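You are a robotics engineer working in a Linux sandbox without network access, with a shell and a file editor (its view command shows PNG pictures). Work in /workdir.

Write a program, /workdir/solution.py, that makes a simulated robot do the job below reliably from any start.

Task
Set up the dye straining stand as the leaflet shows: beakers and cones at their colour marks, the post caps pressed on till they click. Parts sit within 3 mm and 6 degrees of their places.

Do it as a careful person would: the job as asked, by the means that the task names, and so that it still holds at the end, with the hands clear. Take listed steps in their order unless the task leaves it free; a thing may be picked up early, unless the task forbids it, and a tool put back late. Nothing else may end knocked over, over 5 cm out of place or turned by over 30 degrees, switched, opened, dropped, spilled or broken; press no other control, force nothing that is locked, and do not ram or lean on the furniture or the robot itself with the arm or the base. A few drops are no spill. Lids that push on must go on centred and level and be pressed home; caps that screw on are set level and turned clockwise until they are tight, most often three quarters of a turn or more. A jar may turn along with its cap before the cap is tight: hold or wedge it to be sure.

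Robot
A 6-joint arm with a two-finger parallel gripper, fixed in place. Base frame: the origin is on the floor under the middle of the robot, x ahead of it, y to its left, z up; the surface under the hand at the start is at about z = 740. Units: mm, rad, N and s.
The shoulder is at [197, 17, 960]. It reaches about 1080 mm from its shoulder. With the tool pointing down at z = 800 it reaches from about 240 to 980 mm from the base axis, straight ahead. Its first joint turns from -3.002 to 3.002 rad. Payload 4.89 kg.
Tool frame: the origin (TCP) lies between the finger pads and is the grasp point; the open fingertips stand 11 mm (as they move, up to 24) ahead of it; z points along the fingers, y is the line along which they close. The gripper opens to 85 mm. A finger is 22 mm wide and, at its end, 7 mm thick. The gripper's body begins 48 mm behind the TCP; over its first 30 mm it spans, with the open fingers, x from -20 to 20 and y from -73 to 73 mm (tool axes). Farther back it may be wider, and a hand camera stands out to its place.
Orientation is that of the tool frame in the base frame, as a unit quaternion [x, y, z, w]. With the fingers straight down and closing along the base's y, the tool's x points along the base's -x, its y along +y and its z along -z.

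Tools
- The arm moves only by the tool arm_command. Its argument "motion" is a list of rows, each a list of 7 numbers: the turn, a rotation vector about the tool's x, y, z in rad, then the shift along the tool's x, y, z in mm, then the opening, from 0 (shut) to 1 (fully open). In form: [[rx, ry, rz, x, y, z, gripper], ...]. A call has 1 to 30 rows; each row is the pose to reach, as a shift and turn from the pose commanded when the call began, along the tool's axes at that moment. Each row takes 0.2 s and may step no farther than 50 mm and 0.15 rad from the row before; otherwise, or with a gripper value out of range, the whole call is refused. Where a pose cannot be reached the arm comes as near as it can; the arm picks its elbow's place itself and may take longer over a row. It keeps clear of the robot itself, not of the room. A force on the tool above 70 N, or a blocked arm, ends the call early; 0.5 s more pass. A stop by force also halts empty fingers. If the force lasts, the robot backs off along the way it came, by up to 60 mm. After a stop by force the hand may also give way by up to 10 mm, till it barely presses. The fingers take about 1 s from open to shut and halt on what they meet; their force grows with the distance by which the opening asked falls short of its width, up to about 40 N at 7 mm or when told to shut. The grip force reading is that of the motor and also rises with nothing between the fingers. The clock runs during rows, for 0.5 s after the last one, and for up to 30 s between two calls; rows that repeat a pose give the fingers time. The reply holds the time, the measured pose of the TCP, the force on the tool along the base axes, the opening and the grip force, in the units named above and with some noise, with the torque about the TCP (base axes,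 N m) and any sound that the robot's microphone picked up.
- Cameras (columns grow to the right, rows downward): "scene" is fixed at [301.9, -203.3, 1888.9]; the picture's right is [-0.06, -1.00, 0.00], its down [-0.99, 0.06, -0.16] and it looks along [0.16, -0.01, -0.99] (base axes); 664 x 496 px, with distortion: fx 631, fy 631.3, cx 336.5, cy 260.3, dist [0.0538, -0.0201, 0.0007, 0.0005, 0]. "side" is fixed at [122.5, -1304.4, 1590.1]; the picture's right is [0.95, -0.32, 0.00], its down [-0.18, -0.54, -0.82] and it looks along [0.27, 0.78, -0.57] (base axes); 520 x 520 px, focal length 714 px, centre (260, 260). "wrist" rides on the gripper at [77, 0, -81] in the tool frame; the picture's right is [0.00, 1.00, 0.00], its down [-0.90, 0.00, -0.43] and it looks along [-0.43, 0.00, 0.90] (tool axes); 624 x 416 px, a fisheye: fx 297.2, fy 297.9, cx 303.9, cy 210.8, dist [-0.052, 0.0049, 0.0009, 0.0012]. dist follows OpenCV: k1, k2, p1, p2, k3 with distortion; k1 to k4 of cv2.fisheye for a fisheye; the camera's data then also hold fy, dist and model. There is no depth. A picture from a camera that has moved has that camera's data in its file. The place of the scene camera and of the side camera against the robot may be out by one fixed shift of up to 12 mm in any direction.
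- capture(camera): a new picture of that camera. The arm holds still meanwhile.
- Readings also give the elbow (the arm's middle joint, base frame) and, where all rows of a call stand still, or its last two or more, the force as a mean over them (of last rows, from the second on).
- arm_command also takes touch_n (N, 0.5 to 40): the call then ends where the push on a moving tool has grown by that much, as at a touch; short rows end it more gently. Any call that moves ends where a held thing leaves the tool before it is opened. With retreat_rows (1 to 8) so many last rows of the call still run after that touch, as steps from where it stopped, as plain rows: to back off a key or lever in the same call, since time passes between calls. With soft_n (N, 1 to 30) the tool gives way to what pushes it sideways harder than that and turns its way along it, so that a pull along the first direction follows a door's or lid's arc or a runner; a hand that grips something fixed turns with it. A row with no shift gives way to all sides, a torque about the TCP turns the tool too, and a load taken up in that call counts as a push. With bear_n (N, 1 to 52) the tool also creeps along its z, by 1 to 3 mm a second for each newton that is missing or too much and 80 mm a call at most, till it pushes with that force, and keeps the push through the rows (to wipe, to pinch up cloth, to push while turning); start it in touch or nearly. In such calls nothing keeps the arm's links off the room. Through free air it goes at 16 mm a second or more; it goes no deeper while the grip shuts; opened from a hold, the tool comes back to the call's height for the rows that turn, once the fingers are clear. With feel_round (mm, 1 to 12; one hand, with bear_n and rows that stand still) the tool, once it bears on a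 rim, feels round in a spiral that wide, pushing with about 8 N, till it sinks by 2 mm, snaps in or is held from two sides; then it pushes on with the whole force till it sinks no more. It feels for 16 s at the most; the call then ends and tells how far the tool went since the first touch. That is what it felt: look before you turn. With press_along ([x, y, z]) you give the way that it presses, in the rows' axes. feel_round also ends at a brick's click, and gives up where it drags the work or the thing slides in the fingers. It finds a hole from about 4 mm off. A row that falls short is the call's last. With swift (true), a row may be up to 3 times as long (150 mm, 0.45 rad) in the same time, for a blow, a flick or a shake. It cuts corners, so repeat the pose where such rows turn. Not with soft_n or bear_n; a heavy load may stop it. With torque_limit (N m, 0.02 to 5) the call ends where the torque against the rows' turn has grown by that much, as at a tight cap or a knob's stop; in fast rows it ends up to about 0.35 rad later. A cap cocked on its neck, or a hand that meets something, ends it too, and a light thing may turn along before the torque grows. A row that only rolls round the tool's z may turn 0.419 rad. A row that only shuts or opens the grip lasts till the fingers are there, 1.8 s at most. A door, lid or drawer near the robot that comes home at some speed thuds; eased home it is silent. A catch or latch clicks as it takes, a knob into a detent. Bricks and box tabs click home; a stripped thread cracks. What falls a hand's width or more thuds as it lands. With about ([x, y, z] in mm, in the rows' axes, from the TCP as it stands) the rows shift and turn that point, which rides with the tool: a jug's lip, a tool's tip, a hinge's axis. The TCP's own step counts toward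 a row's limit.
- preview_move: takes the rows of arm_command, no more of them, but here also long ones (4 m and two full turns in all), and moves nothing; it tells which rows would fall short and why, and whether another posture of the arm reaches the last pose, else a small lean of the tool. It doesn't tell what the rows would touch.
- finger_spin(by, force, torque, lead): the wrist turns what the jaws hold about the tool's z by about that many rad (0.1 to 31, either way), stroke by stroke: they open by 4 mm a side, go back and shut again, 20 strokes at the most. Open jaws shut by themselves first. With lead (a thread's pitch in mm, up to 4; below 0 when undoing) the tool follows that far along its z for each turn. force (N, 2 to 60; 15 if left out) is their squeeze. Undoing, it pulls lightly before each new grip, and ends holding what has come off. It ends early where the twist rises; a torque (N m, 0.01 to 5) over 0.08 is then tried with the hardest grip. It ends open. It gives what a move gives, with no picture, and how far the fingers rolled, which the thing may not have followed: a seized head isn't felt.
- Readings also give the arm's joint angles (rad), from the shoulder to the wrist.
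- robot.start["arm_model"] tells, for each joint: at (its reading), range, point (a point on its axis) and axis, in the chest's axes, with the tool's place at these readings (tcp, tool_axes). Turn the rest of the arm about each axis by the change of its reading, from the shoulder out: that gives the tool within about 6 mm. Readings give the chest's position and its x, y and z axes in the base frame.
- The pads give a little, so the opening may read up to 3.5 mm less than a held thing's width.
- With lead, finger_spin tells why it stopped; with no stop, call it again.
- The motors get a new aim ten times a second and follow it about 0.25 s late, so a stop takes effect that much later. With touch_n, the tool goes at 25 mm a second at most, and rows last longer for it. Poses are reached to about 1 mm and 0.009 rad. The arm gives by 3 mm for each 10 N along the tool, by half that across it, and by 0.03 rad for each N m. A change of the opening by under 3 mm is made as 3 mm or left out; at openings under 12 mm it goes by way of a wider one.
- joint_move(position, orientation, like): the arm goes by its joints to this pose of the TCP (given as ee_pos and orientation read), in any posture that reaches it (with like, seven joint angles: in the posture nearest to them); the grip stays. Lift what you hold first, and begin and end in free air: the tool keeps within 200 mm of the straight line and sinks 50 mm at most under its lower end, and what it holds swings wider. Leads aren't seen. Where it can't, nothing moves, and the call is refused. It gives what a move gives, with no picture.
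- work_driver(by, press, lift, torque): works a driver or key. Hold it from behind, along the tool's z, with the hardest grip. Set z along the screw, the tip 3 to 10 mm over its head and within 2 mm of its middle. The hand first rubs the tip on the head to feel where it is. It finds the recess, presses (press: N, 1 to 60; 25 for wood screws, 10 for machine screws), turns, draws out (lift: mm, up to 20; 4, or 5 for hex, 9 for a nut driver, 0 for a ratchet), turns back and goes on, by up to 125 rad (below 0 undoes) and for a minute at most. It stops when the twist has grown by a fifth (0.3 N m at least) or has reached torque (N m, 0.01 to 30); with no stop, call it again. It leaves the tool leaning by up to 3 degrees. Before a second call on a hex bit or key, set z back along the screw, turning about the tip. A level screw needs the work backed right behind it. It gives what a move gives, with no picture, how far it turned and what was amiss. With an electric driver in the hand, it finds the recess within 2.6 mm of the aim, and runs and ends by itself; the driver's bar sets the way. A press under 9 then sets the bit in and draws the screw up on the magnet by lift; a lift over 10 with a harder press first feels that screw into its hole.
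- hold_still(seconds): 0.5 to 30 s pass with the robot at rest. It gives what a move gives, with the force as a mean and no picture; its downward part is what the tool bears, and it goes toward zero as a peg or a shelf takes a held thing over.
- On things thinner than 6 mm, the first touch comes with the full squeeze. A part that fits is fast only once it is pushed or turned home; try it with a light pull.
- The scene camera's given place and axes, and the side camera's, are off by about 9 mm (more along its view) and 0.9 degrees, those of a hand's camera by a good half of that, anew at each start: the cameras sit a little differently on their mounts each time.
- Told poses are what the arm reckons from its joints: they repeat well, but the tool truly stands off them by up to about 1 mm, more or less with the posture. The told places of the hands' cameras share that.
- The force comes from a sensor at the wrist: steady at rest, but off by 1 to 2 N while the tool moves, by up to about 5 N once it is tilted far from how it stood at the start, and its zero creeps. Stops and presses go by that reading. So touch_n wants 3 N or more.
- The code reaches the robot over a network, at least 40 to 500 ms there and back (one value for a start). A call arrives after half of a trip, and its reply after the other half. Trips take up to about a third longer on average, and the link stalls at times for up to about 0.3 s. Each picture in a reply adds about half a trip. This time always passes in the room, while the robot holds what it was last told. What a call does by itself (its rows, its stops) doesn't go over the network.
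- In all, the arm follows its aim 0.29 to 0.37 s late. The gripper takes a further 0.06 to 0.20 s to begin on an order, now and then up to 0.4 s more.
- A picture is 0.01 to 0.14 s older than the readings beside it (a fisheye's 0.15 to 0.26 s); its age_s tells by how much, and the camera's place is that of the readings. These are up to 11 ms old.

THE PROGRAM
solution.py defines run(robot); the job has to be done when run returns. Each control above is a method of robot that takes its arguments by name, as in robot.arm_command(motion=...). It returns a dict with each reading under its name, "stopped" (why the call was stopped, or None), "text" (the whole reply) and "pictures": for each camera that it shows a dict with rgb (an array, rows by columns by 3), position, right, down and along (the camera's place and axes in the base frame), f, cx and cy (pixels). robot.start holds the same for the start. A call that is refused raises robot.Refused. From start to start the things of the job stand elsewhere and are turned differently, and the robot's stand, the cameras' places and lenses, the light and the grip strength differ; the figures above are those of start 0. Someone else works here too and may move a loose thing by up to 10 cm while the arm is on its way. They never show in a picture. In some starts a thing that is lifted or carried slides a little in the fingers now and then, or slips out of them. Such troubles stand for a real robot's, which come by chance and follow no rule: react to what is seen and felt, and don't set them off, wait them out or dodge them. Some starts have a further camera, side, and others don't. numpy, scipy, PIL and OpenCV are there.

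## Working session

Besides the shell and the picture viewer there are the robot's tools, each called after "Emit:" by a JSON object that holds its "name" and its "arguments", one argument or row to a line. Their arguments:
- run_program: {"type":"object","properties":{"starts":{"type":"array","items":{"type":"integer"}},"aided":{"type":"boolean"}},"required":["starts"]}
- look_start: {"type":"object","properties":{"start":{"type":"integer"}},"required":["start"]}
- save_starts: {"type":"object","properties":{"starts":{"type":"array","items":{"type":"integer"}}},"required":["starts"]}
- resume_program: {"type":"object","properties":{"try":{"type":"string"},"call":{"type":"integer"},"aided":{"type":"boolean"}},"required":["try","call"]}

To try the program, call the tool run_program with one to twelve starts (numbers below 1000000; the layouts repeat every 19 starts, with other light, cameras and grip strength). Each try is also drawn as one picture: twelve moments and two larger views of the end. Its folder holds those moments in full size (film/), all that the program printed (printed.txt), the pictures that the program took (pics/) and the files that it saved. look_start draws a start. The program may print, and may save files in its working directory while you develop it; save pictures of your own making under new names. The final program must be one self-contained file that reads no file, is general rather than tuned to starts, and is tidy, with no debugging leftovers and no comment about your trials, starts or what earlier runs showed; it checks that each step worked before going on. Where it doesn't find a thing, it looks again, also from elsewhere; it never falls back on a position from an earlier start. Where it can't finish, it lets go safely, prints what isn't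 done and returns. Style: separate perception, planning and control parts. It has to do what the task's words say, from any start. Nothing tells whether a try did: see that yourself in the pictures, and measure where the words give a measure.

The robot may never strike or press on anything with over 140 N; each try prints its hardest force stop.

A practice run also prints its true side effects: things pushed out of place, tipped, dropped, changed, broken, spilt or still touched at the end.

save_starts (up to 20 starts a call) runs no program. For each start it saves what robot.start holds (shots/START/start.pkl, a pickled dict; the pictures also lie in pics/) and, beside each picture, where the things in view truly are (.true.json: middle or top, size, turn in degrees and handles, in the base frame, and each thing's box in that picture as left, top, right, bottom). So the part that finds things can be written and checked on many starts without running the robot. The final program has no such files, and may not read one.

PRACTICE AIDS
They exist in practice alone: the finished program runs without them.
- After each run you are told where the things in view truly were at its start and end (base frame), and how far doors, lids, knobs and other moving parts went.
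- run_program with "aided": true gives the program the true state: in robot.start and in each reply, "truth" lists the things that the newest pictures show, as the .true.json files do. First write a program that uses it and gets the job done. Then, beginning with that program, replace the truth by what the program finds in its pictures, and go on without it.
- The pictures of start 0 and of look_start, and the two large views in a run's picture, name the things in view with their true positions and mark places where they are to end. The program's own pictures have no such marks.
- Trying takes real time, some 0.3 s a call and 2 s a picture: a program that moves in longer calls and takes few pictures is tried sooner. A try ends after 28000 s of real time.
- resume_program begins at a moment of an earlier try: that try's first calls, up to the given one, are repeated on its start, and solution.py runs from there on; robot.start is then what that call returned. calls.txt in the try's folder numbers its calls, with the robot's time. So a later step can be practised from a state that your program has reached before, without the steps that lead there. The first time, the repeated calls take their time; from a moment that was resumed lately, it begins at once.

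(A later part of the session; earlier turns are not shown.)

```bash
cd /workdir && cat src/d_measure.py src/e_search.py
```

```text
# ======================================================================================
# Perception: cameras and the fitting of shapes to pictures
# ======================================================================================

NOMINAL_TILT = np.degrees(np.arcsin(0.43))
NOMINAL_MOUNT = shift(77, 0, -81) @ turn(Y, -NOMINAL_TILT) @ turn(Z, 90)


@dataclass(eq=False)
class Body:
    """A shape at a pose."""
    shape: Shape
    pose: np.ndarray

    @property
    def middle(self):
        return apply(self.pose, self.shape.middle)

    @property
    def axis(self):
        return self.pose[:3, 2]

    @property
    def skin(self):
        return apply(self.pose, self.shape.skin)

    @property
    def bottom(self):
        return self.skin[:, 2].min()

    @property
    def top(self):
        return self.skin[:, 2].max()

    def distance(self, points):
        return self.shape.distance(apply(inverse(self.pose), points))

    def near(self, place, reach):
        return np.linalg.norm(self.middle - place) < self.shape.radius + reach

    def at(self, new_pose):
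        return Body(self.shape, new_pose)


class View:
    """One picture of the hand camera, with the pose that the tool had."""

    def __init__(self, picture, mount, opening):
        told = pose(picture["position"], np.column_stack([picture[k] for k in ("right", "down", "along")]))
        told[:3, :3] = Rotation.from_matrix(told[:3, :3]).as_matrix()
        self.tool = told @ inverse(NOMINAL_MOUNT)
        self.opening = opening
        self.focal = np.array([picture["f"], picture.get("fy", picture["f"])], float)
        self.centre = np.array([picture["cx"], picture["cy"]], float)
        self.bend = np.array(picture.get("dist", np.zeros(4)), float)
        self.fisheye = picture.get("model") == "fisheye"
        self.rgb = np.ascontiguousarray(picture["rgb"])
        self.image = cv2.GaussianBlur(self.rgb.astype(np.float32), (0, 0), 0.7)
        self.lit = self.lit_part()
        self.set_mount(mount)

    def set_mount(self, mount):
        self.mount = mount
        self.free = self.lit & ~self.hand_part()

    @property
    def camera(self):
        return self.tool @ self.mount

    def lit_part(self):
        """The picture less its border and the black corners outside the lens' circle."""
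        height, width = self.rgb.shape[:2]
        rows, columns = np.mgrid[:height, :width]
        reach = np.hypot(columns - self.centre[0], rows - self.centre[1])
        bright = cv2.blur(self.rgb.max(axis=2), (3, 3)) > 35
        lit = reach < np.percentile(reach[bright], 99.7) - 3 if bright.any() else bright
        lit[:3], lit[-3:], lit[:, :3], lit[:, -3:] = False, False, False, False
        return lit

    def hand_part(self):
        mask = np.zeros(self.rgb.shape[:2], np.uint8)
        for middle, half in finger_boxes(self.opening) + [PALM]:
            pixels = self.project(apply(self.tool, middle + (half + 1.2) * BOX_OUTLINE))
            cv2.fillConvexPoly(mask, cv2.convexHull(np.round(pixels).astype(np.int32)), 1)
        return mask > 0

    def project(self, points):
        local = apply(inverse(self.camera), points)
        across = np.maximum(np.hypot(local[..., 0], local[..., 1]), 1e-9)
        theta = np.minimum(np.arctan2(across, local[..., 2]), 1.5)
        k = self.bend
        if self.fisheye:
            t2 = theta ** 2
            radius = theta * (1 + t2 * (k[0] + t2 * (k[1] + t2 * (k[2] + t2 * k[3]))))
        else:
            radius = np.tan(theta)
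            radius = radius * (1 + k[0] * radius ** 2 + k[1] * np.minimum(radius, 1) ** 4)
        return local[..., :2] * (radius / across)[..., None] * self.focal + self.centre

    def shows(self, pixels):
        height, width = self.free.shape
        return self.free[np.clip(pixels[..., 1], 0, height - 1).astype(int),
                         np.clip(pixels[..., 0], 0, width - 1).astype(int)]


def sample(image, pixels, method=cv2.INTER_LINEAR):
    pixels = pixels.astype(np.float32)
    return cv2.remap(image, pixels[..., 0], pixels[..., 1], method, borderMode=cv2.BORDER_REPLICATE)


def hidden(points, eye, body, margin):
    """Which of the points the body hides from the eye, were it thicker by the margin."""
    into = inverse(body.pose)
    points, eye = apply(into, points), apply(into, eye)
    ways, lengths = unit(eye - points), np.linalg.norm(eye - points, axis=1)
    offset = body.shape.middle - points
    nearest = dot(offset, ways)
    inside = (body.shape.radius + max(margin, 0)) ** 2 - dot(offset, offset) + nearest ** 2
    chord = np.sqrt(np.maximum(inside, 0))
    gone, end = np.maximum(nearest - chord, 1.0), np.minimum(nearest + chord, lengths)
    out = np.zeros(len(points), bool)
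    live = np.flatnonzero(gone < end)
    while len(live):
        gap = body.shape.distance(points[live] + gone[live, None] * ways[live]) - margin
        out[live[gap < 0]] = True
        gone[live] += np.maximum(gap, 1.5)
        live = live[(gap >= 0) & (gone[live] < end[live])]
    return out


def fixed_edges(shape, eye, up):
    place, tangent, normal1, normal2, way1, way2, cue, kind = shape.samples.transpose(1, 0, 2)
    kind, sight = kind[:, 0], unit(eye - place)
    facing1, facing2 = dot(normal1, sight), dot(normal2, sight)
    crease = (facing1 > 0.12) & (facing2 > 0.12) & (kind == EDGE)
    rise1, rise2 = normal1 @ up, normal2 @ up
    first = np.where(crease, rise1 > rise2, facing1 >= facing2)
    way = np.where(first[:, None], way1, way2)
    lit = (np.where(first, rise1, rise2) > 0.6) & (kind == EDGE)
    brim = (np.maximum(rise1, rise2) > 0.8) & (np.abs(rise1 - rise2) > 0.3)
    keep = np.where(crease, brim, np.maximum(facing1, facing2) > 0.2)
    keep &= lit | (kind != EDGE) | (shape.wall is not None)
    keep |= kind == RIDGE
    cue = np.where((crease | (kind == RIDGE))[:, None], LIGHT, cue)
    shade = np.where(lit, shape.top, shape.wall or 0) * (kind == EDGE) * ~crease
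    return [f[keep] for f in (place, tangent, way, cue, shade, kind, crease)]


def limb_edges(shape, eye):
    x, y, radius, z, outward, upward = shape.limbs[:, :6].T
    across = np.hypot(eye[0] - x, eye[1] - y)
    cosine = (radius + (eye[2] - z) * outward / np.maximum(upward, 1e-6)) / np.maximum(across, 1e-6)
    keep = np.flatnonzero(np.abs(cosine) < 0.9)
    spread = np.arccos(cosine[keep])
    keep, spread = np.tile(keep, 2), np.concatenate([spread, -spread])
    bearing = np.arctan2(eye[1] - y, eye[0] - x)[keep] + spread
    out = np.stack([np.cos(bearing), np.sin(bearing), 0 * bearing], axis=1)
    place = np.stack([x, y, z], axis=1)[keep] + radius[keep, None] * out
    tangent = outward[keep, None] * out + upward[keep, None] * Z
    none = np.zeros(len(keep))
    return place, tangent, -out, shape.limbs[keep, 6:], none + (shape.wall or 0), none, none > 0


class Outline:
    """The edges of a body that face an eye, in the body's own frame."""

    def __init__(self, body, eye):
        into = inverse(body.pose)
        own_eye, up = apply(into, eye), into[:3, :3] @ Z
        pairs = zip(fixed_edges(body.shape, own_eye, up), limb_edges(body.shape, own_eye))
        self.body, self.eye = body, eye
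        self.place, self.tangent, self.way, self.cue, self.shade, self.kind, self.crease = map(np.concatenate, pairs)

    def keep(self, which):
        for name in ("place", "tangent", "way", "cue", "shade", "kind", "crease"):
            setattr(self, name, getattr(self, name)[which])

    def thin(self, most):
        self.keep(np.linspace(0, len(self.place) - 1, min(len(self.place), most)).astype(int))

    def drop_hidden(self, others=()):
        blockers = [] if self.body.shape.translucent else [(self.body, -0.45)]
        for other, margin in blockers + [(other, 1.2) for other in others]:
            self.keep(~hidden(apply(self.body.pose, self.place), self.eye, other, margin))

    def placed(self, at):
        """The samples' places at a pose, and the ways across them, square to the line of sight."""
        place = apply(at, self.place)
        across = unit(np.cross(self.tangent @ at[:3, :3].T, place - self.eye))
        return place, across * np.where(dot(across, self.way @ at[:3, :3].T) < 0, -1, 1)[:, None]


class Trace(Outline):
    """The part of an outline that one view shows."""

    def __init__(self, body, view, others=(), most=400):
        super().__init__(body, view.camera[:3, 3])
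        self.view = view
        self.keep(view.shows(view.project(apply(body.pose, self.place))))
        self.thin(most)
        self.drop_hidden(others)

    def responses(self, at, reach):
        """How strongly each edge shows at half-pixel steps across its expected place."""
        view = self.view
        place, across = self.placed(at)
        scale = view.focal[0] / np.linalg.norm(place - self.eye, axis=1)
        pixel = view.project(place)
        step = view.project(place + across / scale[:, None]) - pixel
        offsets = np.arange(-reach - 2.5, reach + 2.6, 0.5)
        pixels = pixel[:, None] + offsets[:, None] * step[:, None]
        colours = sample(view.image, pixels, cv2.INTER_CUBIC)
        cue, light = np.einsum("nkc,nc->nk", colours, self.cue), colours @ LIGHT
        response = cue[:, 6:-2] - cue[:, 2:-6]
        response = np.maximum(response, self.shade[:, None] * (light[:, 6:-2] - light[:, 2:-6]))
        ridge = self.kind == RIDGE
        response[ridge] = (light[:, 4:-4] - np.maximum(light[:, :-8], light[:, 8:]) / 2
                           - (light[:, :-8] + light[:, 8:]) / 4)[ridge] * 2
        response /= 0.12 * light.mean(axis=1, keepdims=True) + 5
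        return place, across, scale, offsets[4:-4], response * view.shows(pixels[:, 4:-4])

    def match(self, at, reach):
        """For each sample: place, way across, pixels per mm, offset of the edge found, and its weight."""
        place, across, scale, offsets, response = self.responses(at, reach)
        inner = response[:, 1:-1]
        peak = (inner >= response[:, :-2]) & (inner > response[:, 2:])
        merit = peak * np.sqrt(np.maximum(inner, 0)) / (1 + (offsets[1:-1] / reach) ** 2)
        rows, best = np.arange(len(place)), merit.argmax(axis=1) + 1
        before, top, after = (response[rows, best + k] for k in (-1, 0, 1))
        offset = offsets[best] + 0.25 * np.clip((after - before) / np.maximum(2 * top - before - after, 1e-6), -1, 1)
        return place, across, scale, offset, np.clip((top - 0.25) / 0.5, 0, 1) * (merit.max(axis=1) > 0)


def lever(place, across, scale, about):
    """How far each edge moves in the picture for a shift and a turn about a point."""
    return np.hstack([across, np.cross(place - about, across)]) * scale[:, None]


def trust(offset, weight, reach):
    return weight / (1 + (offset / (0.3 * reach)) ** 2) ** 2


@dataclass
class Sighting:
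    """A fitted body, the share of its visible edges that were found, and their number."""
    body: Body
    support: float
    count: int


def fit(body, views, others=(), shifts=(20, 20, 20), turns=(20, 20, 20), reaches=(7, 4, 2, 2), axes=np.eye(3)):
    """Moves the body till its edges lie on those of the pictures.

    Shifts (mm) and turns (degrees) say how far it may be off along the given axes.
    """
    frame = np.kron(np.eye(2), axes)
    prior = frame @ np.diag(1 / np.concatenate([shifts, np.radians(turns)]) ** 2) @ frame.T
    moved = np.zeros(6)
    for reach in reaches:
        traces = [Trace(body, view, others) for view in views]
        for _ in range(2):
            normal, pull, hits, count = prior.copy(), -prior @ moved, 0.0, 0
            for trace in traces:
                if len(trace.place) < 4:
                    continue
                place, across, scale, offset, weight = trace.match(body.pose, reach)
                rows, trusted = lever(place, across, scale, body.middle), trust(offset, weight, max(reach, 3))
                normal += rows.T @ (rows * trusted[:, None])
                pull += rows.T @ (trusted * offset)
                hits, count = hits + np.sum(weight / (1 + offset ** 4)), count + len(offset)
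            step = np.linalg.solve(normal, pull)
            moved += step
            body = body.at(nudged(body.pose, step, body.middle))
    return Sighting(body, hits / (count + 5), count)


def calibrate(base, views):
    """Finds the camera's true seat on the hand, together with the base's pose."""
    mount = views[0].mount
    prior = np.diag(np.concatenate([np.full(6, 1e-3), np.full(3, 0.1), np.full(3, 1e3)]))
    for reach in (14, 10, 7, 5, 3, 2, 2):
        traces = [Trace(base, view) for view in views]
        for _ in range(2):
            normal, pull = prior.copy(), np.zeros(12)
            for view, trace in zip(views, traces):
                if len(trace.place) < 4:
                    continue
                place, across, scale, offset, weight = trace.match(base.pose, reach)
                own = lever(place, across, scale, view.camera[:3, 3]) @ np.kron(np.eye(2), view.tool[:3, :3])
                rows = np.hstack([lever(place, across, scale, base.middle), -own])
                trusted = trust(offset, weight, max(reach, 3))
                normal += rows.T @ (rows * trusted[:, None])
                pull += rows.T @ (trusted * offset)
            step = np.linalg.solve(normal, pull)
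            base = base.at(nudged(base.pose, step[:6], base.middle))
            mount = nudged(mount, step[6:], mount[:3, 3])
            for view in views:
                view.set_mount(mount)
    return mount, base



# ======================================================================================
# Perception: searching pictures for a shape
# ======================================================================================

CELL, STRIDE, DIRECTIONS, UNSEEN = 2.0, 3.0, 16, 0.3


class Chart:
    """A view redrawn on a level plane, with maps of its edges by their direction."""

    def __init__(self, view, level, known=()):
        self.eye, self.level = view.camera[:3, 3], level
        self.reach = min(1.5 * (self.eye[2] - level), 560)
        steps = np.arange(-self.reach, self.reach, CELL)
        self.origin, self.size = self.eye[:2] + steps[0], len(steps)
        x, y = np.meshgrid(self.eye[0] + steps, self.eye[1] + steps, indexing="ij")
        pixels = view.project(np.stack([x, y, np.full_like(x, level)], axis=-1))
        image = sample(view.image, pixels)
        self.light = cv2.blur(image @ LIGHT.astype(np.float32), (5, 5))
        self.slopes = [cv2.Sobel(image, cv2.CV_32F, *order, scale=0.25) for order in ((0, 1), (1, 0))]
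        self.shown = view.shows(pixels).astype(np.uint8)
        for body in known:
            cells = np.round(self.cells(body.skin)).astype(np.int32)
            cv2.fillConvexPoly(self.shown, cv2.convexHull(cells[:, ::-1].copy()), 0)
        self.shown = cv2.erode(self.shown, np.ones((3, 3)), borderValue=0)
        self.maps = {}

    def spread(self, points):
        """By how much lengths at the points' heights grow on the plane."""
        return (self.eye[2] - self.level) / np.maximum(self.eye[2] - points[:, 2], 20)

    def cells(self, points):
        return (self.eye[:2] + (points[:, :2] - self.eye[:2]) * self.spread(points)[:, None] - self.origin) / CELL

    def edge_maps(self, cue, contrast):
        key = (*cue, contrast)
        if key not in self.maps:
            x, y = (slope @ np.float32(cue) / (contrast * self.light + 5) for slope in self.slopes)
            maps = []
            for a, b, _ in circle(DIRECTIONS).astype(np.float32):
                strength = np.clip(a * x + b * y - 0.8 * np.abs(a * y - b * x), 0, 1) * self.shown
                strength = cv2.blur(cv2.dilate(strength, np.ones((2, 2)), anchor=(0, 0)), (2, 2), anchor=(1, 1))
                strength = cv2.dilate(strength, cv2.getStructuringElement(cv2.MORPH_CROSS, (3, 3)))
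                maps.append(np.where(self.shown, strength, UNSEEN))
            self.maps[key] = (255 * np.array(maps)).astype(np.uint8).ravel()
        return self.maps[key]

    def scores(self, body, steps):
        """How well the body's outline shows, for each shift of it by steps along x and y."""
        outline = Outline(body, self.eye)
        outline.keep((outline.kind != RIDGE) & ~outline.crease)
        outline.thin(90)
        outline.drop_hidden()
        outline.thin(64)
        place, across = outline.placed(body.pose)
        cells = self.cells(place)
        along = self.cells(place + outline.tangent @ body.pose[:3, :3].T) - cells
        normal = along[:, ::-1] * (1, -1)
        normal *= np.sign(dot(normal, self.cells(place + across) - cells))[:, None]
        direction = np.floor(np.arctan2(normal[:, 1], normal[:, 0]) / (2 * np.pi) * DIRECTIONS).astype(int)
        moved = cells[:, :, None] + self.spread(place)[:, None, None] * steps / CELL
        moved = np.clip(moved + 0.5, 0, self.size - 1).astype(np.int32)
        rows = ((direction[:, None] % DIRECTIONS * self.size + moved[:, 0]) * self.size).astype(np.int32)
        total = np.zeros((len(steps), len(steps)))
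        looks = np.column_stack([outline.cue, outline.shade])
        for look in np.unique(looks, axis=0):
            same = (looks == look).all(axis=1)
            index = rows[same, :, None] + moved[same, 1, None, :]
            found = self.edge_maps(look[:3], body.shape.contrast).take(index)
            if look[3]:
                found = np.maximum(found, self.edge_maps(look[3] * LIGHT, body.shape.contrast).take(index))
            total += found.sum(axis=0, dtype=np.int32)
        return total / 255 / (len(place) + 3)

    def candidates(self, shape, rests, centre, reach):
        """Poses near the centre where the shape may lie, with their scores."""
        half = reach if shape.flat else 42.0
        steps = np.arange(-half - STRIDE, half + STRIDE + 0.1, STRIDE)
        count = int(np.ceil(reach / (2 * half) - 0.5))
        found = []
        for tile in centre[:2] + 2 * half * (np.array(list(np.ndindex(2 * count + 1, 2 * count + 1))) - count):
            if not shape.flat and np.linalg.norm(tile - self.eye[:2]) > 0.62 * self.reach:
                continue
            poses = [shift(*tile, self.level) @ rest for rest in rests]
            scores = np.array([self.scores(Body(shape, at), steps) for at in poses])
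            best = scores.max(axis=0)
            peaks = (best == cv2.dilate(best, np.ones((7, 7)))) & (best > UNSEEN + 0.08)
            for i, j in np.argwhere(peaks[1:-1, 1:-1]) + 1:
                found.append((best[i, j], shift(steps[i], steps[j]) @ poses[scores[:, i, j].argmax()]))
        return found


def resting(shape, tilt, headings, spins=(0,)):
    """Poses of the shape over the origin that touch the ground, tilted towards several sides."""
    poses = []
    for way in np.arange(headings) * 360 / headings:
        for spin in spins:
            at = turn(Z, way) @ turn(Y, tilt) @ turn(Z, spin)
            poses.append(shift(*-apply(at, shape.middle)[:2], -apply(at, shape.skin)[:, 2].min()) @ at)
    return poses


def ways_to_rest(shape):
    """Groups of poses in which the shape may be found, the likeliest first."""
    if shape.flat:
        return [resting(shape, 0, 1, np.arange(0, 360 / shape.symmetry, 2.5))]
    if shape.symmetry:
        return [resting(shape, 0, 1, np.arange(0, 90, 15)), resting(shape, 90, 36)]
    upright = resting(shape, 0, 1)
    if shape in CONES.values():
        return [[shift(z=RACK_TOP - COLLAR) @ upright[0]], resting(shape, 180, 1), resting(shape, 65, 24)]
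    return [upright + resting(shape, 180, 1), resting(shape, 18, 8), resting(shape, 90, 24)]


def proposals(shape, rests, views, level, known=(), near=None, reach=150):
    """The distinct poses that the views suggest, best first: near a place or below each camera."""
    found = []
    for view in views:
        centre, extent = (view.tool[:3, 3], 250) if near is None else (near, reach)
        found += Chart(view, level, known).candidates(shape, rests, centre, extent)
    kept = []
    for _, at in sorted(found, key=lambda option: -option[0]):
        body = Body(shape, at)
        if all(np.linalg.norm(body.middle - other.middle) > 8 for other in kept):
            kept.append(body)
    return kept


def nearest_views(body, views, count=3):
    return sorted(views, key=lambda view: np.linalg.norm(view.camera[:3, 3] - body.middle))[:count]


def read_marks(base, views):
    """The colours of the base's marks, in the order of its row."""
    tints = np.zeros((3, 3))
    for view in views:
        for k in range(3):
            pixels = view.project(apply(base.pose, [[(k - 1) * PITCH, v, DECK] for v in (MARK_ROW, MARK_ROW + 26)]))
            if view.shows(pixels).all():
                mark, white = sample(view.image, pixels[None])[0]
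                tints[k] += [CUES[colour] @ (mark / white) for colour in COLOURS]
    order = max(permutations(range(3)), key=lambda order: tints[range(3), order].sum())
    return [COLOURS[k] for k in order]
```

```bash
cd /workdir && cat src/f_scene.py src/g_plan.py
```

```text
# ======================================================================================
# Perception: what stands where
# ======================================================================================

SURE, LIKELY, GONE = 0.7, 0.52, 0.3


def convincing(sighting):
    return sighting.count >= 25 and sighting.support >= (0.76 if sighting.body.shape.flat else LIKELY)


def find_base(view, level):
    """The base in one view, on a surface at about that level."""
    for rise in (0, -30, 30, -60, 60):
        for body in proposals(BASE, ways_to_rest(BASE)[0], [view], level + rise)[:2]:
            sighting = fit(body, [view])
            if sighting.count > 150 and sighting.support > SURE:
                return sighting.body
    return None


def fit_held(held, view, others):
    """Where the held part is. It can slide along the pads and swing about the line between them."""
    axes, pivot = view.tool[:3, :3], apply(view.tool, fingertip(view.opening) * Z - 6 * Z)
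    steady = fit(held, [view], others, (2, 0.3, 0.02), (0.3, 0.02, 0.3), (5, 3, 2), axes)
    best = None
    for drop, swing in product((0, 5, 10), (0, 10, -10)):
        start = held.at(nudged(held.pose, np.concatenate([-drop * Z, np.radians(swing) * axes[:, 1]]), pivot))
        sighting = fit(start, [view], others, (3, 0.3, 1.5), (0.3, 3, 0.3), (10, 6, 3, 2), axes)
        if best is None or sighting.support > best.support + 0.06:
            best = sighting
        if max(best.support, steady.support) > SURE:
            break
    slide = abs((best.body.middle - steady.body.middle) @ axes[:, 2])
    swing = np.radians(apart(best.body.pose, steady.body.pose)[1]) * held.shape.radius
    slid = max(slide, swing) > 0.9 and best.support > steady.support - 0.02
    return best if slid else steady


class Scene:
    """The bodies on the table by name, and which of them are seated in the stand."""

    def __init__(self, base):
        self.bodies = {"base": base}
        self.seated = {}
        self.level = base.pose[2, 3]
        self.table = self.level - MAT_HEIGHT
        self.mat = None

    @property
    def base(self):
        return self.bodies["base"]

    def others(self, *names):
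        return [body for name, body in self.bodies.items() if name not in names]

    def loose(self, shape=None):
        return [name for name, body in self.bodies.items()
                if name not in (*self.seated, "base", "rack") and shape in (None, body.shape)]

    def ground(self, points, margin=0.0):
        """The height of the mat or the table under each point."""
        if self.mat is None:
            return np.full(np.shape(points)[:-1], self.level)
        on_mat = (np.abs(apply(inverse(self.mat.pose), points)[..., :2]) < MAT_HALF + margin).all(axis=-1)
        return np.where(on_mat, self.level, self.table)

    def find_mat(self, views):
        rests = [shift(z=-MAT_HEIGHT) @ turn(Z, yaw) for yaw in range(180)]
        options = proposals(MAT, rests, views[:1], self.level, near=self.base.middle, reach=150)[:3]
        fits = [fit(body, views, self.others(), (20, 20, 0.01), (0.01, 0.01, 10)) for body in options]
        best = max(fits, key=lambda sighting: sighting.support, default=None)
        if best and best.support > 0.4:
            self.mat = best.body

    def infer_rack(self):
        """The rack stands under the cones that hang in it."""
        cones = np.array([body.pose[:3, 3] for body in self.others()
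                          if body.shape in CONES.values() and angle(body.axis, Z) < 10])
        if len(cones) == 3:
            along = np.linalg.svd(cones[:, :2] - cones[:, :2].mean(axis=0))[2][0]
            self.bodies["rack"] = Body(RACK, shift(*cones.mean(axis=0)[:2], self.level) @ turn(Z, heading(along)))

    def possible(self, body, others):
        """Whether a body could be there: borne by something and inside nothing."""
        gap = min([other.distance(body.skin).min() for other in others
                   if other.near(body.middle, body.shape.radius + 5)], default=99)
        return gap > -4 and body.bottom > self.table - 5 and (gap < 5 or body.bottom < self.level + 10)

    def measure(self, body, views, others):
        """Fits a loose part, and fits it closer where it turns out to rest plainly on the ground."""
        views = nearest_views(body, views)
        sighting = fit(body, views, others, (8, 8, 4), (5, 5, 10))
        if sighting.support < SURE:
            sighting = max(sighting, fit(sighting.body, views, others, (8, 8, 4), (9, 9, 10)), key=lambda s: s.support)
        body = sighting.body
        rest = min((Z, -Z, unit(body.axis * (1, 1, 0))), key=lambda axis: angle(axis, body.axis))
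        if angle(rest, body.axis) < (2 if body.shape.flat else 6):
            body = body.at(nudged(body.pose, np.append(0 * Z, rotation_vector(aligning(body.axis, rest))), body.middle))
            floor = self.ground(body.middle) + (RACK_TOP - COLLAR) * (body.shape in CONES.values() and rest[2] > 0)
            if abs(floor - body.bottom) < 5:
                body = body.at(shift(z=floor - body.bottom) @ body.pose)
                rested = fit(body, views, others, (5, 5, 0.1), (0.03, 0.03, 5), (4, 2, 2))
                if rested.support > sighting.support - 0.08:
                    return rested
        return sighting

    def search(self, shape, views, others, near=None, reach=150, thorough=True):
        """A body of that shape that is none of the others."""
        best = None
        levels = [self.level] + [self.level + DECK + rise for rise in (0, SLAB, 106) if thorough and near is not None]
        for level, rests in product(levels, ways_to_rest(shape)):
            masks = others if level == self.level else ()
            for body in proposals(shape, rests, views, level, masks, near, reach)[:5]:
                for start in self.either_way_up(body):
                    sighting = self.measure(start, views, others)
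                    if convincing(sighting) and self.possible(sighting.body, others):
                        best = max(best or sighting, sighting, key=lambda s: s.support)
            if best and (best.support > SURE or not thorough):
                break
        return best

    @staticmethod
    def either_way_up(body):
        if body.shape not in (CAP, SIEVE):
            return [body]
        return [body, body.at(body.pose @ shift(z=body.shape.height) @ turn(X, 180))]

    def add_parts(self, steps, views):
        """Searches the views for the parts not yet known. Returns the shapes still missing."""
        missing = []
        for shape in (BRIDGE, PLATE, *CONES.values(), SIEVE, POST, *BEAKERS.values(), PESTLE, CAP):
            wanted = sum(step.shape is shape for step in steps)
            while sum(body.shape is shape for body in self.others()) < wanted:
                sighting = self.search(shape, views, self.others(), thorough=False)
                if sighting is None:
                    missing.append(shape)
                    break
                self.add(sighting.body)
            if "rack" not in self.bodies:
                self.infer_rack()
        return missing

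    def add(self, body):
        name = next(name for k in range(99) if (name := f"loose {body.shape.name} {k}") not in self.bodies)
        self.bodies[name] = body
        return name

    def locate(self, name, views, held=()):
        """Measures a loose part again, wherever it has got to nearby. Tells whether it was found."""
        body, others = self.bodies[name], self.others(name) + list(held)
        sightings = [self.measure(start, views, others) for start in self.either_way_up(body)]
        best = max(sightings, key=lambda sighting: sighting.support)
        if best.support < SURE or not convincing(best):
            found = self.search(body.shape, views, others, body.middle, thorough=not convincing(best))
            if found and (found.support > best.support + 0.05 or not convincing(best)):
                best = found
        if convincing(best):
            self.bodies[name] = best.body
        return convincing(best)

    def review(self, view, held=()):
        """Follows the loose parts that the view shows to have left their places."""
        for name in self.loose():
            body = self.bodies[name]
            if np.linalg.norm(body.middle[:2] - view.tool[:2, 3]) < 230 + body.shape.radius:
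                others = self.others(name) + list(held)
                sighting = fit(body, [view], others, (1.5, 1.5, 0.5), (0.3, 0.3, 1), (3, 2))
                if sighting.count > 30 and sighting.support < (LIKELY if body.shape.flat else GONE):
                    found = self.search(body.shape, [view], others, body.middle, thorough=False)
                    if found:
                        self.bodies[name] = found.body

    def fit_stand(self, views, held=()):
        """Measures the base again and takes the seated parts along. Tells whether it was seen in place."""
        others = self.others("base") + list(held)
        sighting = fit(self.base, views, others, (2, 2, 0.3), (0.03, 0.03, 1), (5, 3, 2))
        if sighting.count > 60 and sighting.support < LIKELY:
            options = [body for body in proposals(self.base.shape, ways_to_rest(BASE)[0], views[-1:], self.level,
                                                  near=self.base.middle)[:3]]
            fits = [fit(body, views[-1:], held, (9, 9, 0.3), (0.03, 0.03, 5)) for body in options]
            sighting = max(fits + [sighting], key=lambda s: s.support)
        if sighting.support < 0.45:
            return sighting.count <= 60
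        change = sighting.body.pose @ inverse(self.base.pose)
        for name in ("base", *self.seated):
            self.bodies[name] = self.bodies[name].at(change @ self.bodies[name].pose)
        return True

    def fit_seated(self, name, views, held=()):
        """Measures where a seated part stands within its play."""
        sighting = fit(self.bodies[name], views, self.others(name) + list(held),
                       (0.25, 0.25, 0.05), (0.02, 0.02, 0.3), (3, 2))
        if sighting.support > 0.45:
            self.bodies[name] = sighting.body

    def seat(self, step):
        """Where the part belongs, going by where its holders truly stand."""
        nominal = self.base.pose @ step.seat
        if step.holders == ("base",):
            return nominal
        poses = [self.bodies[name].pose for name in step.holders]
        if self.bodies[step.holders[0]].shape.flat:
            holder = like_pose(self.bodies[step.holders[0]], nominal)
            return holder @ inverse(self.seated[step.holders[0]].seat) @ step.seat
        offsets = [at[:3, 3] - apply(self.base.pose, self.seated[name].seat[:3, 3])
                   for name, at in zip(step.holders, poses)]
        swing = (offsets[-1] - offsets[0]) @ nominal[:3, 1] / (2 * POST_REACH)
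        return pose(np.mean(offsets, axis=0)) @ nominal @ turn(Z, np.degrees(swing))


def like_pose(body, target):
    """Of the poses in which the body looks the same, the one turned most like the target."""
    seen = inverse(body.pose) @ target
    spin = np.degrees(np.arctan2(seen[1, 0] - seen[0, 1], seen[0, 0] + seen[1, 1]))
    if body.shape.symmetry:
        spin = np.round(spin * body.shape.symmetry / 360) * 360 / body.shape.symmetry
    return body.pose @ turn(Z, spin)


def misfit(body, seat):
    """How far a body is from a seat: sideways and upward in mm, and its turn in degrees."""
    offset = apply(inverse(seat), body.middle) - body.shape.middle
    return np.hypot(*offset[:2]), offset[2], apart(like_pose(body, seat), seat)[1]


# ======================================================================================
# Planning
# ======================================================================================

FULL_OPENING = 85.0
NO_WAY = np.inf


@dataclass
class Hold:
    """How a shape is taken: its width there, the grip's height on it, and how far the tips reach past that."""
    width: float
    height: float
    depth: float


HOLDS = {PLATE: Hold(58, 6, 3.5), BRIDGE: Hold(58, 6, 3.5), POST: Hold(22, 86, 10), SIEVE: Hold(56.2, 16.5, 4.5),
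         CAP: Hold(22, 8.5, 5.5), PESTLE: Hold(16, 78, 9),
         **{shape: Hold(48, 44, 10) for shape in BEAKERS.values()},
         **{shape: Hold(56.2, 61, 5.5) for shape in CONES.values()}}


@dataclass
class Plan:
    """A part's way from where it is to a goal, in one grip."""
    grip: np.ndarray      # the tool's pose on the part
    start: np.ndarray     # the part's pose now
    goal: np.ndarray      # its pose when it is let go
    opening: float        # of the fingers as they come and go


class Kinematics:
    """The arm's joints, as the robot describes them."""

    def __init__(self, start):
        model = {key: np.array(value, float) for key, value in start["arm_model"].items()}
        chest = pose(start["chest position"], np.array(start["chest axes"]).T)
        self.live = np.ptp(model["range"], axis=1) > 0
        self.home, self.limits = model["at"][self.live], model["range"][self.live]
        self.points, self.axes = apply(chest, model["point"][self.live]), unit(model["axis"][self.live]) @ chest[:3, :3].T
        self.tool = chest @ pose(model["tcp"], Rotation.from_matrix(model["tool_axes"].T).as_matrix())

    def chain(self, joints):
        """The joints' places and axes, and the tool's pose."""
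        frame, points, axes = np.eye(4), [], []
        for point, axis, change in zip(self.points, self.axes, joints - self.home):
            points.append(apply(frame, point))
            axes.append(frame[:3, :3] @ axis)
            frame = frame @ nudged(np.eye(4), np.append(0 * Z, change * axis), point)
        return np.array(points), np.array(axes), frame @ self.tool

    def solve(self, target):
        """The joint angles for a pose in the arm's usual posture, well within its limits; or None."""
        joints = self.home.copy()
        joints[0] += np.radians(heading(target[:3, 3] - self.points[0]) - heading(self.tool[:3, 3] - self.points[0]))
        joints[5] += joints[0] - self.home[0] + np.radians(heading(self.tool[:3, 1]) - heading(target[:3, 1]))
        for _ in range(30):
            points, axes, tool = self.chain(joints)
            error = np.append((target - tool)[:3, 3] / 300, rotation_vector(target @ inverse(tool)))
            if np.linalg.norm(error) < 2e-3:
                joints[5] = (joints[5] + np.pi) % (2 * np.pi) - np.pi
                spare = np.minimum(joints - self.limits[:, 0], self.limits[:, 1] - joints)
                return joints if (spare > (0.1, 0.1, 0.06, 0.1, 0.1, 0.17)).all() and joints[2] > 0.25 else None
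            rates = np.vstack([np.cross(axes, tool[:3, 3] - points).T / 300, axes.T])
            change = rates.T @ np.linalg.solve(rates @ rates.T + 1e-3 * np.eye(6), error)
            joints += change / max(1, np.abs(change).max() / 0.5)
            joints[:5] = np.clip(joints[:5], *self.limits[:5].T)
        return None

    def links(self, joints):
        """Points along the forearm and the wrist."""
        points = self.chain(joints)[0][2:]
        return np.linspace(points[:-1], points[1:], 6).reshape(-1, 3)


class Hand:
    """The room that the hand takes at some openings."""

    def __init__(self, *openings):
        boxes = HAND_BODY + [box for opening in openings for box in finger_boxes(opening)]
        self.middles, self.halves = (np.array(part, np.float32) for part in zip(*boxes))
        self.outline = (self.middles[:, None] + self.halves[:, None] * BOX_OUTLINE).reshape(-1, 3)

    def gap(self, tool, points):
        """The least distance to the points, if it is under 25 mm."""
        points = apply(inverse(tool), points).astype(np.float32)
        least = 25.0
        for middle, half in zip(self.middles, self.halves):
            close = points[np.abs(points[:, 2] - middle[2]) < half[2] + least]
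            if len(close):
                least = min(least, box_distance(close, middle, half).min())
        return least


def pointing_down(x, y, z, yaw=0.0, pitch=0.0):
    return shift(x, y, z) @ turn(Z, yaw) @ turn(Y, 180 + pitch)


def lean(tool):
    return angle(tool[:3, 2], -Z)


def backed_off(tool, body):
    """The pose back along the tool's axis where the fingers are well above the body."""
    tip = apply(tool, fingertip(20) * Z)[2]
    return tool @ shift(z=-max(body.top + 28 - tip, 55) / max(-tool[2, 2], 0.75))


def spun_poses(body):
    """The poses in which the body looks the same; for a round one, 24 with some y axes level."""
    at, count = body.pose, body.shape.symmetry or 24
    if not body.shape.symmetry:
        slope = at[2, :2] if 3 < angle(body.axis, Z) < 177 else at[0, :2]
        at = at @ turn(Z, heading(slope))
    return [at @ turn(Z, 360 * k / count) for k in range(count)]


class Planner:
    """Chooses grips and ways that the arm can reach and that keep the hand off everything else."""

    def __init__(self, kinematics, scene, allowed):
        """Allowed asks the robot whether a pose keeps the arm clear of its own body."""
        self.kinematics, self.scene, self.allowed = kinematics, scene, allowed

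    def ground_gap(self, tool, hand):
        points = apply(tool, hand.outline)
        return (points[:, 2] - self.scene.ground(points, margin=4)).min()

    def leaflet_cost(self, points):
        """The leaflet leans back behind the mat, and the hand had better stay in front of it."""
        mat = self.scene.mat
        if mat is None:
            return 0.0
        local = apply(inverse(mat.pose), points)
        behind = local[:, 1] * np.sign(mat.pose[0, 1]) - MAT_HALF[1] - 0.4 * local[:, 2]
        return 0.5 * np.max(behind * (np.abs(local[:, 0]) < 330) * (local[:, 2] < 260), initial=0)

    def cost(self, tool, body, hand, others, bound=NO_WAY):
        """What speaks against the hand coming to this pose on the body and leaving it again."""
        cost = 0.25 * lean(tool) + self.leaflet_cost(apply(tool, hand.outline))
        if cost >= bound or self.ground_gap(tool, hand) < 1.2:
            return NO_WAY
        near = [other for other in others if other.near(tool[:3, 3], 190)]
        points = np.concatenate([other.skin for other in near] + [np.zeros((1, 3))])
        back = backed_off(tool, body)
        gap = hand.gap(shift(z=9) @ tool, points)
        cost += 0.25 * max(0.0, 11 - gap) ** 2
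        if cost >= bound or gap < 1.5 or hand.gap(tool, points) < 1.0 or hand.gap(tool, body.skin) < -1.5:
            return NO_WAY
        if lean(tool) > 5 and min(hand.gap(between(tool, back, share), points) for share in (0.3, 0.6, 1)) < 3:
            return NO_WAY
        postures = [self.kinematics.solve(at) for at in (tool, back, shift(z=85) @ tool)]
        if any(joints is None for joints in postures) or np.ptp(postures, axis=0)[5] > 1:
            return NO_WAY
        links = self.kinematics.links(postures[0])
        if min([links[:, 2].min() - self.scene.level] + [other.distance(links).min() for other in others]) < 72:
            return NO_WAY
        elbows = np.array(postures)[:, 2]
        cost += 0.3 * abs(postures[0][5]) + 12 * max(0.0, 0.6 - elbows.min())
        if cost < bound and elbows.max() > 2.4 and not self.allowed(back, tool @ shift(z=6)):
            return NO_WAY
        return cost

    @staticmethod
    def grips(shape):
        """The tool's poses on a shape, with the fingers' opening and how much each departs from the plain grip."""
        hold, out = HOLDS[shape], []
        tilts = np.arange(-30, 31, 6) if shape.flat else np.arange(-174, 181, 6)
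        for tilt, ease, side, along, gap in product(tilts, (0, 1.5, 3), (0, 6, -6), (0, 37, -37)[:3 if shape.flat else 1], (7, 3.5)):
            if side == 0 or abs(np.sin(np.radians(tilt))) > 0.4:
                tip = hold.depth - ease - fingertip(hold.width)
                grip = shift(along, 0, hold.height) @ turn(Y, 180 + tilt) @ shift(side, 0, tip)
                out.append((1.5 * ease + 0.3 * abs(side) + 0.12 * abs(along) + 2 * (7 - gap), grip, hold.width + 2 * gap))
        return out

    def transfer(self, name, goals, steepest=33, shunned=()):
        """The best plan that takes a part to one of the goal poses, or None. Shunned tool poses have failed before."""
        body, others = self.scene.bodies[name], self.scene.others(name)
        starts, width = spun_poses(body), HOLDS[body.shape].width

        def least_lean(poses, grip):
            return np.degrees(np.arccos(np.clip(-(np.array(poses)[:, 2, :3] @ grip[:3, 2]).min(), -1, 1)))

        def best_of(poses, grip, hand, limit, bound):
            best = (bound, None)
            for at in poses:
                tool = at @ grip
                if lean(tool) <= limit and abs(tool[2, 1]) < 0.36:
                    doubt = 8.0 * sum(np.less(apart(tool, failed), (25, 25)).all() for failed in shunned)
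                    cost = doubt + self.cost(tool, body.at(at), hand, others, best[0] - doubt)
                    best = (cost, at) if cost < best[0] else best
            return best

        options = [(price, least_lean(starts, grip), least_lean(goals, grip), grip, opening)
                   for price, grip, opening in self.grips(body.shape)]
        best, plan = 90.0, None
        for price, first, second, grip, opening in sorted(options, key=lambda o: o[0] + 0.25 * (o[1] + o[2])):
            if price + 0.25 * (first + second) >= best - 1.5:
                break
            if first <= 58 and second <= steepest:
                hand = Hand(opening, width)
                taking, start = best_of(starts, grip, hand, 58, best - price - 0.25 * second)
                if start is not None:
                    leaving, goal = best_of(goals, grip, hand, steepest, best - price - taking)
                    if goal is not None:
                        best, plan = price + taking + leaving, Plan(grip, start, goal, opening)
        return plan

    def free_spots(self, name):
        """Places on the mat with room around them, the best first."""
        body, frame = self.scene.bodies[name], (self.scene.mat or self.scene.base).pose
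        grid = np.array([(x, y, 0) for x in range(-360, 361, 30) for y in range(-100, 101, 25)], float)
        spots = apply(frame, grid) * (1, 1, 0) + self.scene.level * Z
        room = np.min([other.distance(spots + 10 * Z) for other in self.scene.others(name)], axis=0)
        reach = np.linalg.norm(spots[:, :2] - self.kinematics.points[0, :2], axis=1)
        merit = np.minimum(room, 150) - 0.03 * np.linalg.norm(spots - body.middle, axis=1) - 0.3 * np.abs(reach - 520)
        chosen = []
        for k in np.argsort(-merit):
            if room[k] > body.shape.radius + 25 and all(np.linalg.norm(spots[k] - spot) > 80 for spot in chosen):
                chosen.append(spots[k])
        return chosen[:3]

    def regrip(self, name, shunned=()):
        """A plan that sets a part down where it can be taken better: upright, or else on its side."""
        body = self.scene.bodies[name]
        rests = [] if body.shape in CONES.values() else [resting(body.shape, 0, 12 if body.shape.symmetry else 24)]
        if angle(body.axis, Z) > 120:
            tilt = 65 if body.shape in CONES.values() else 90
            rests.append(resting(body.shape, tilt, 12, (0, 180)))
        for poses, spot in product(rests, self.free_spots(name)):
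            plan = self.transfer(name, [pose(spot) @ at for at in poses], 58, shunned)
            if plan:
                return plan
        return None

    def route(self, start, joints, target, held=None):
        """Poses that lead up, across at a height that clears everything near, and down to the target."""
        goal = self.kinematics.solve(target)
        outline = np.concatenate([Hand(20, FULL_OPENING).outline] + ([held.skin[::7]] if held else []))
        turning = apart(start, target)[1] if goal is None else np.degrees(np.abs(goal - joints).max())
        count = int(max(np.linalg.norm((target - start)[:2, 3]) / 40, turning / 15)) + 1
        way = []
        for share in np.linspace(0, 1, count + 1):
            at = between(start, target, share)
            if goal is not None and 0 < share < 1:
                at[:3, :3] = self.kinematics.chain(joints + share * (goal - joints))[2][:3, :3]
            reach = 190 + (held.shape.radius if held else 0)
            tops = [body.top for body in self.scene.others() if body.near(np.append(at[:2, 3], body.middle[2]), reach)]
            at[2, 3] = max(tops + [self.scene.level + 60]) + 22 - (outline @ at[2, :3]).min()
            way.append(at)
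        heights = np.maximum([at[2, 3] for at in way], min(start[2, 3], target[2, 3]))
        for k, at in enumerate(way):
            at[2, 3] = max(heights - 25 * np.abs(np.arange(count + 1) - k))
        way[0][2, 3], way[-1][2, 3] = max(way[0][2, 3], start[2, 3]), max(way[-1][2, 3], target[2, 3])
        return way + [target]
```

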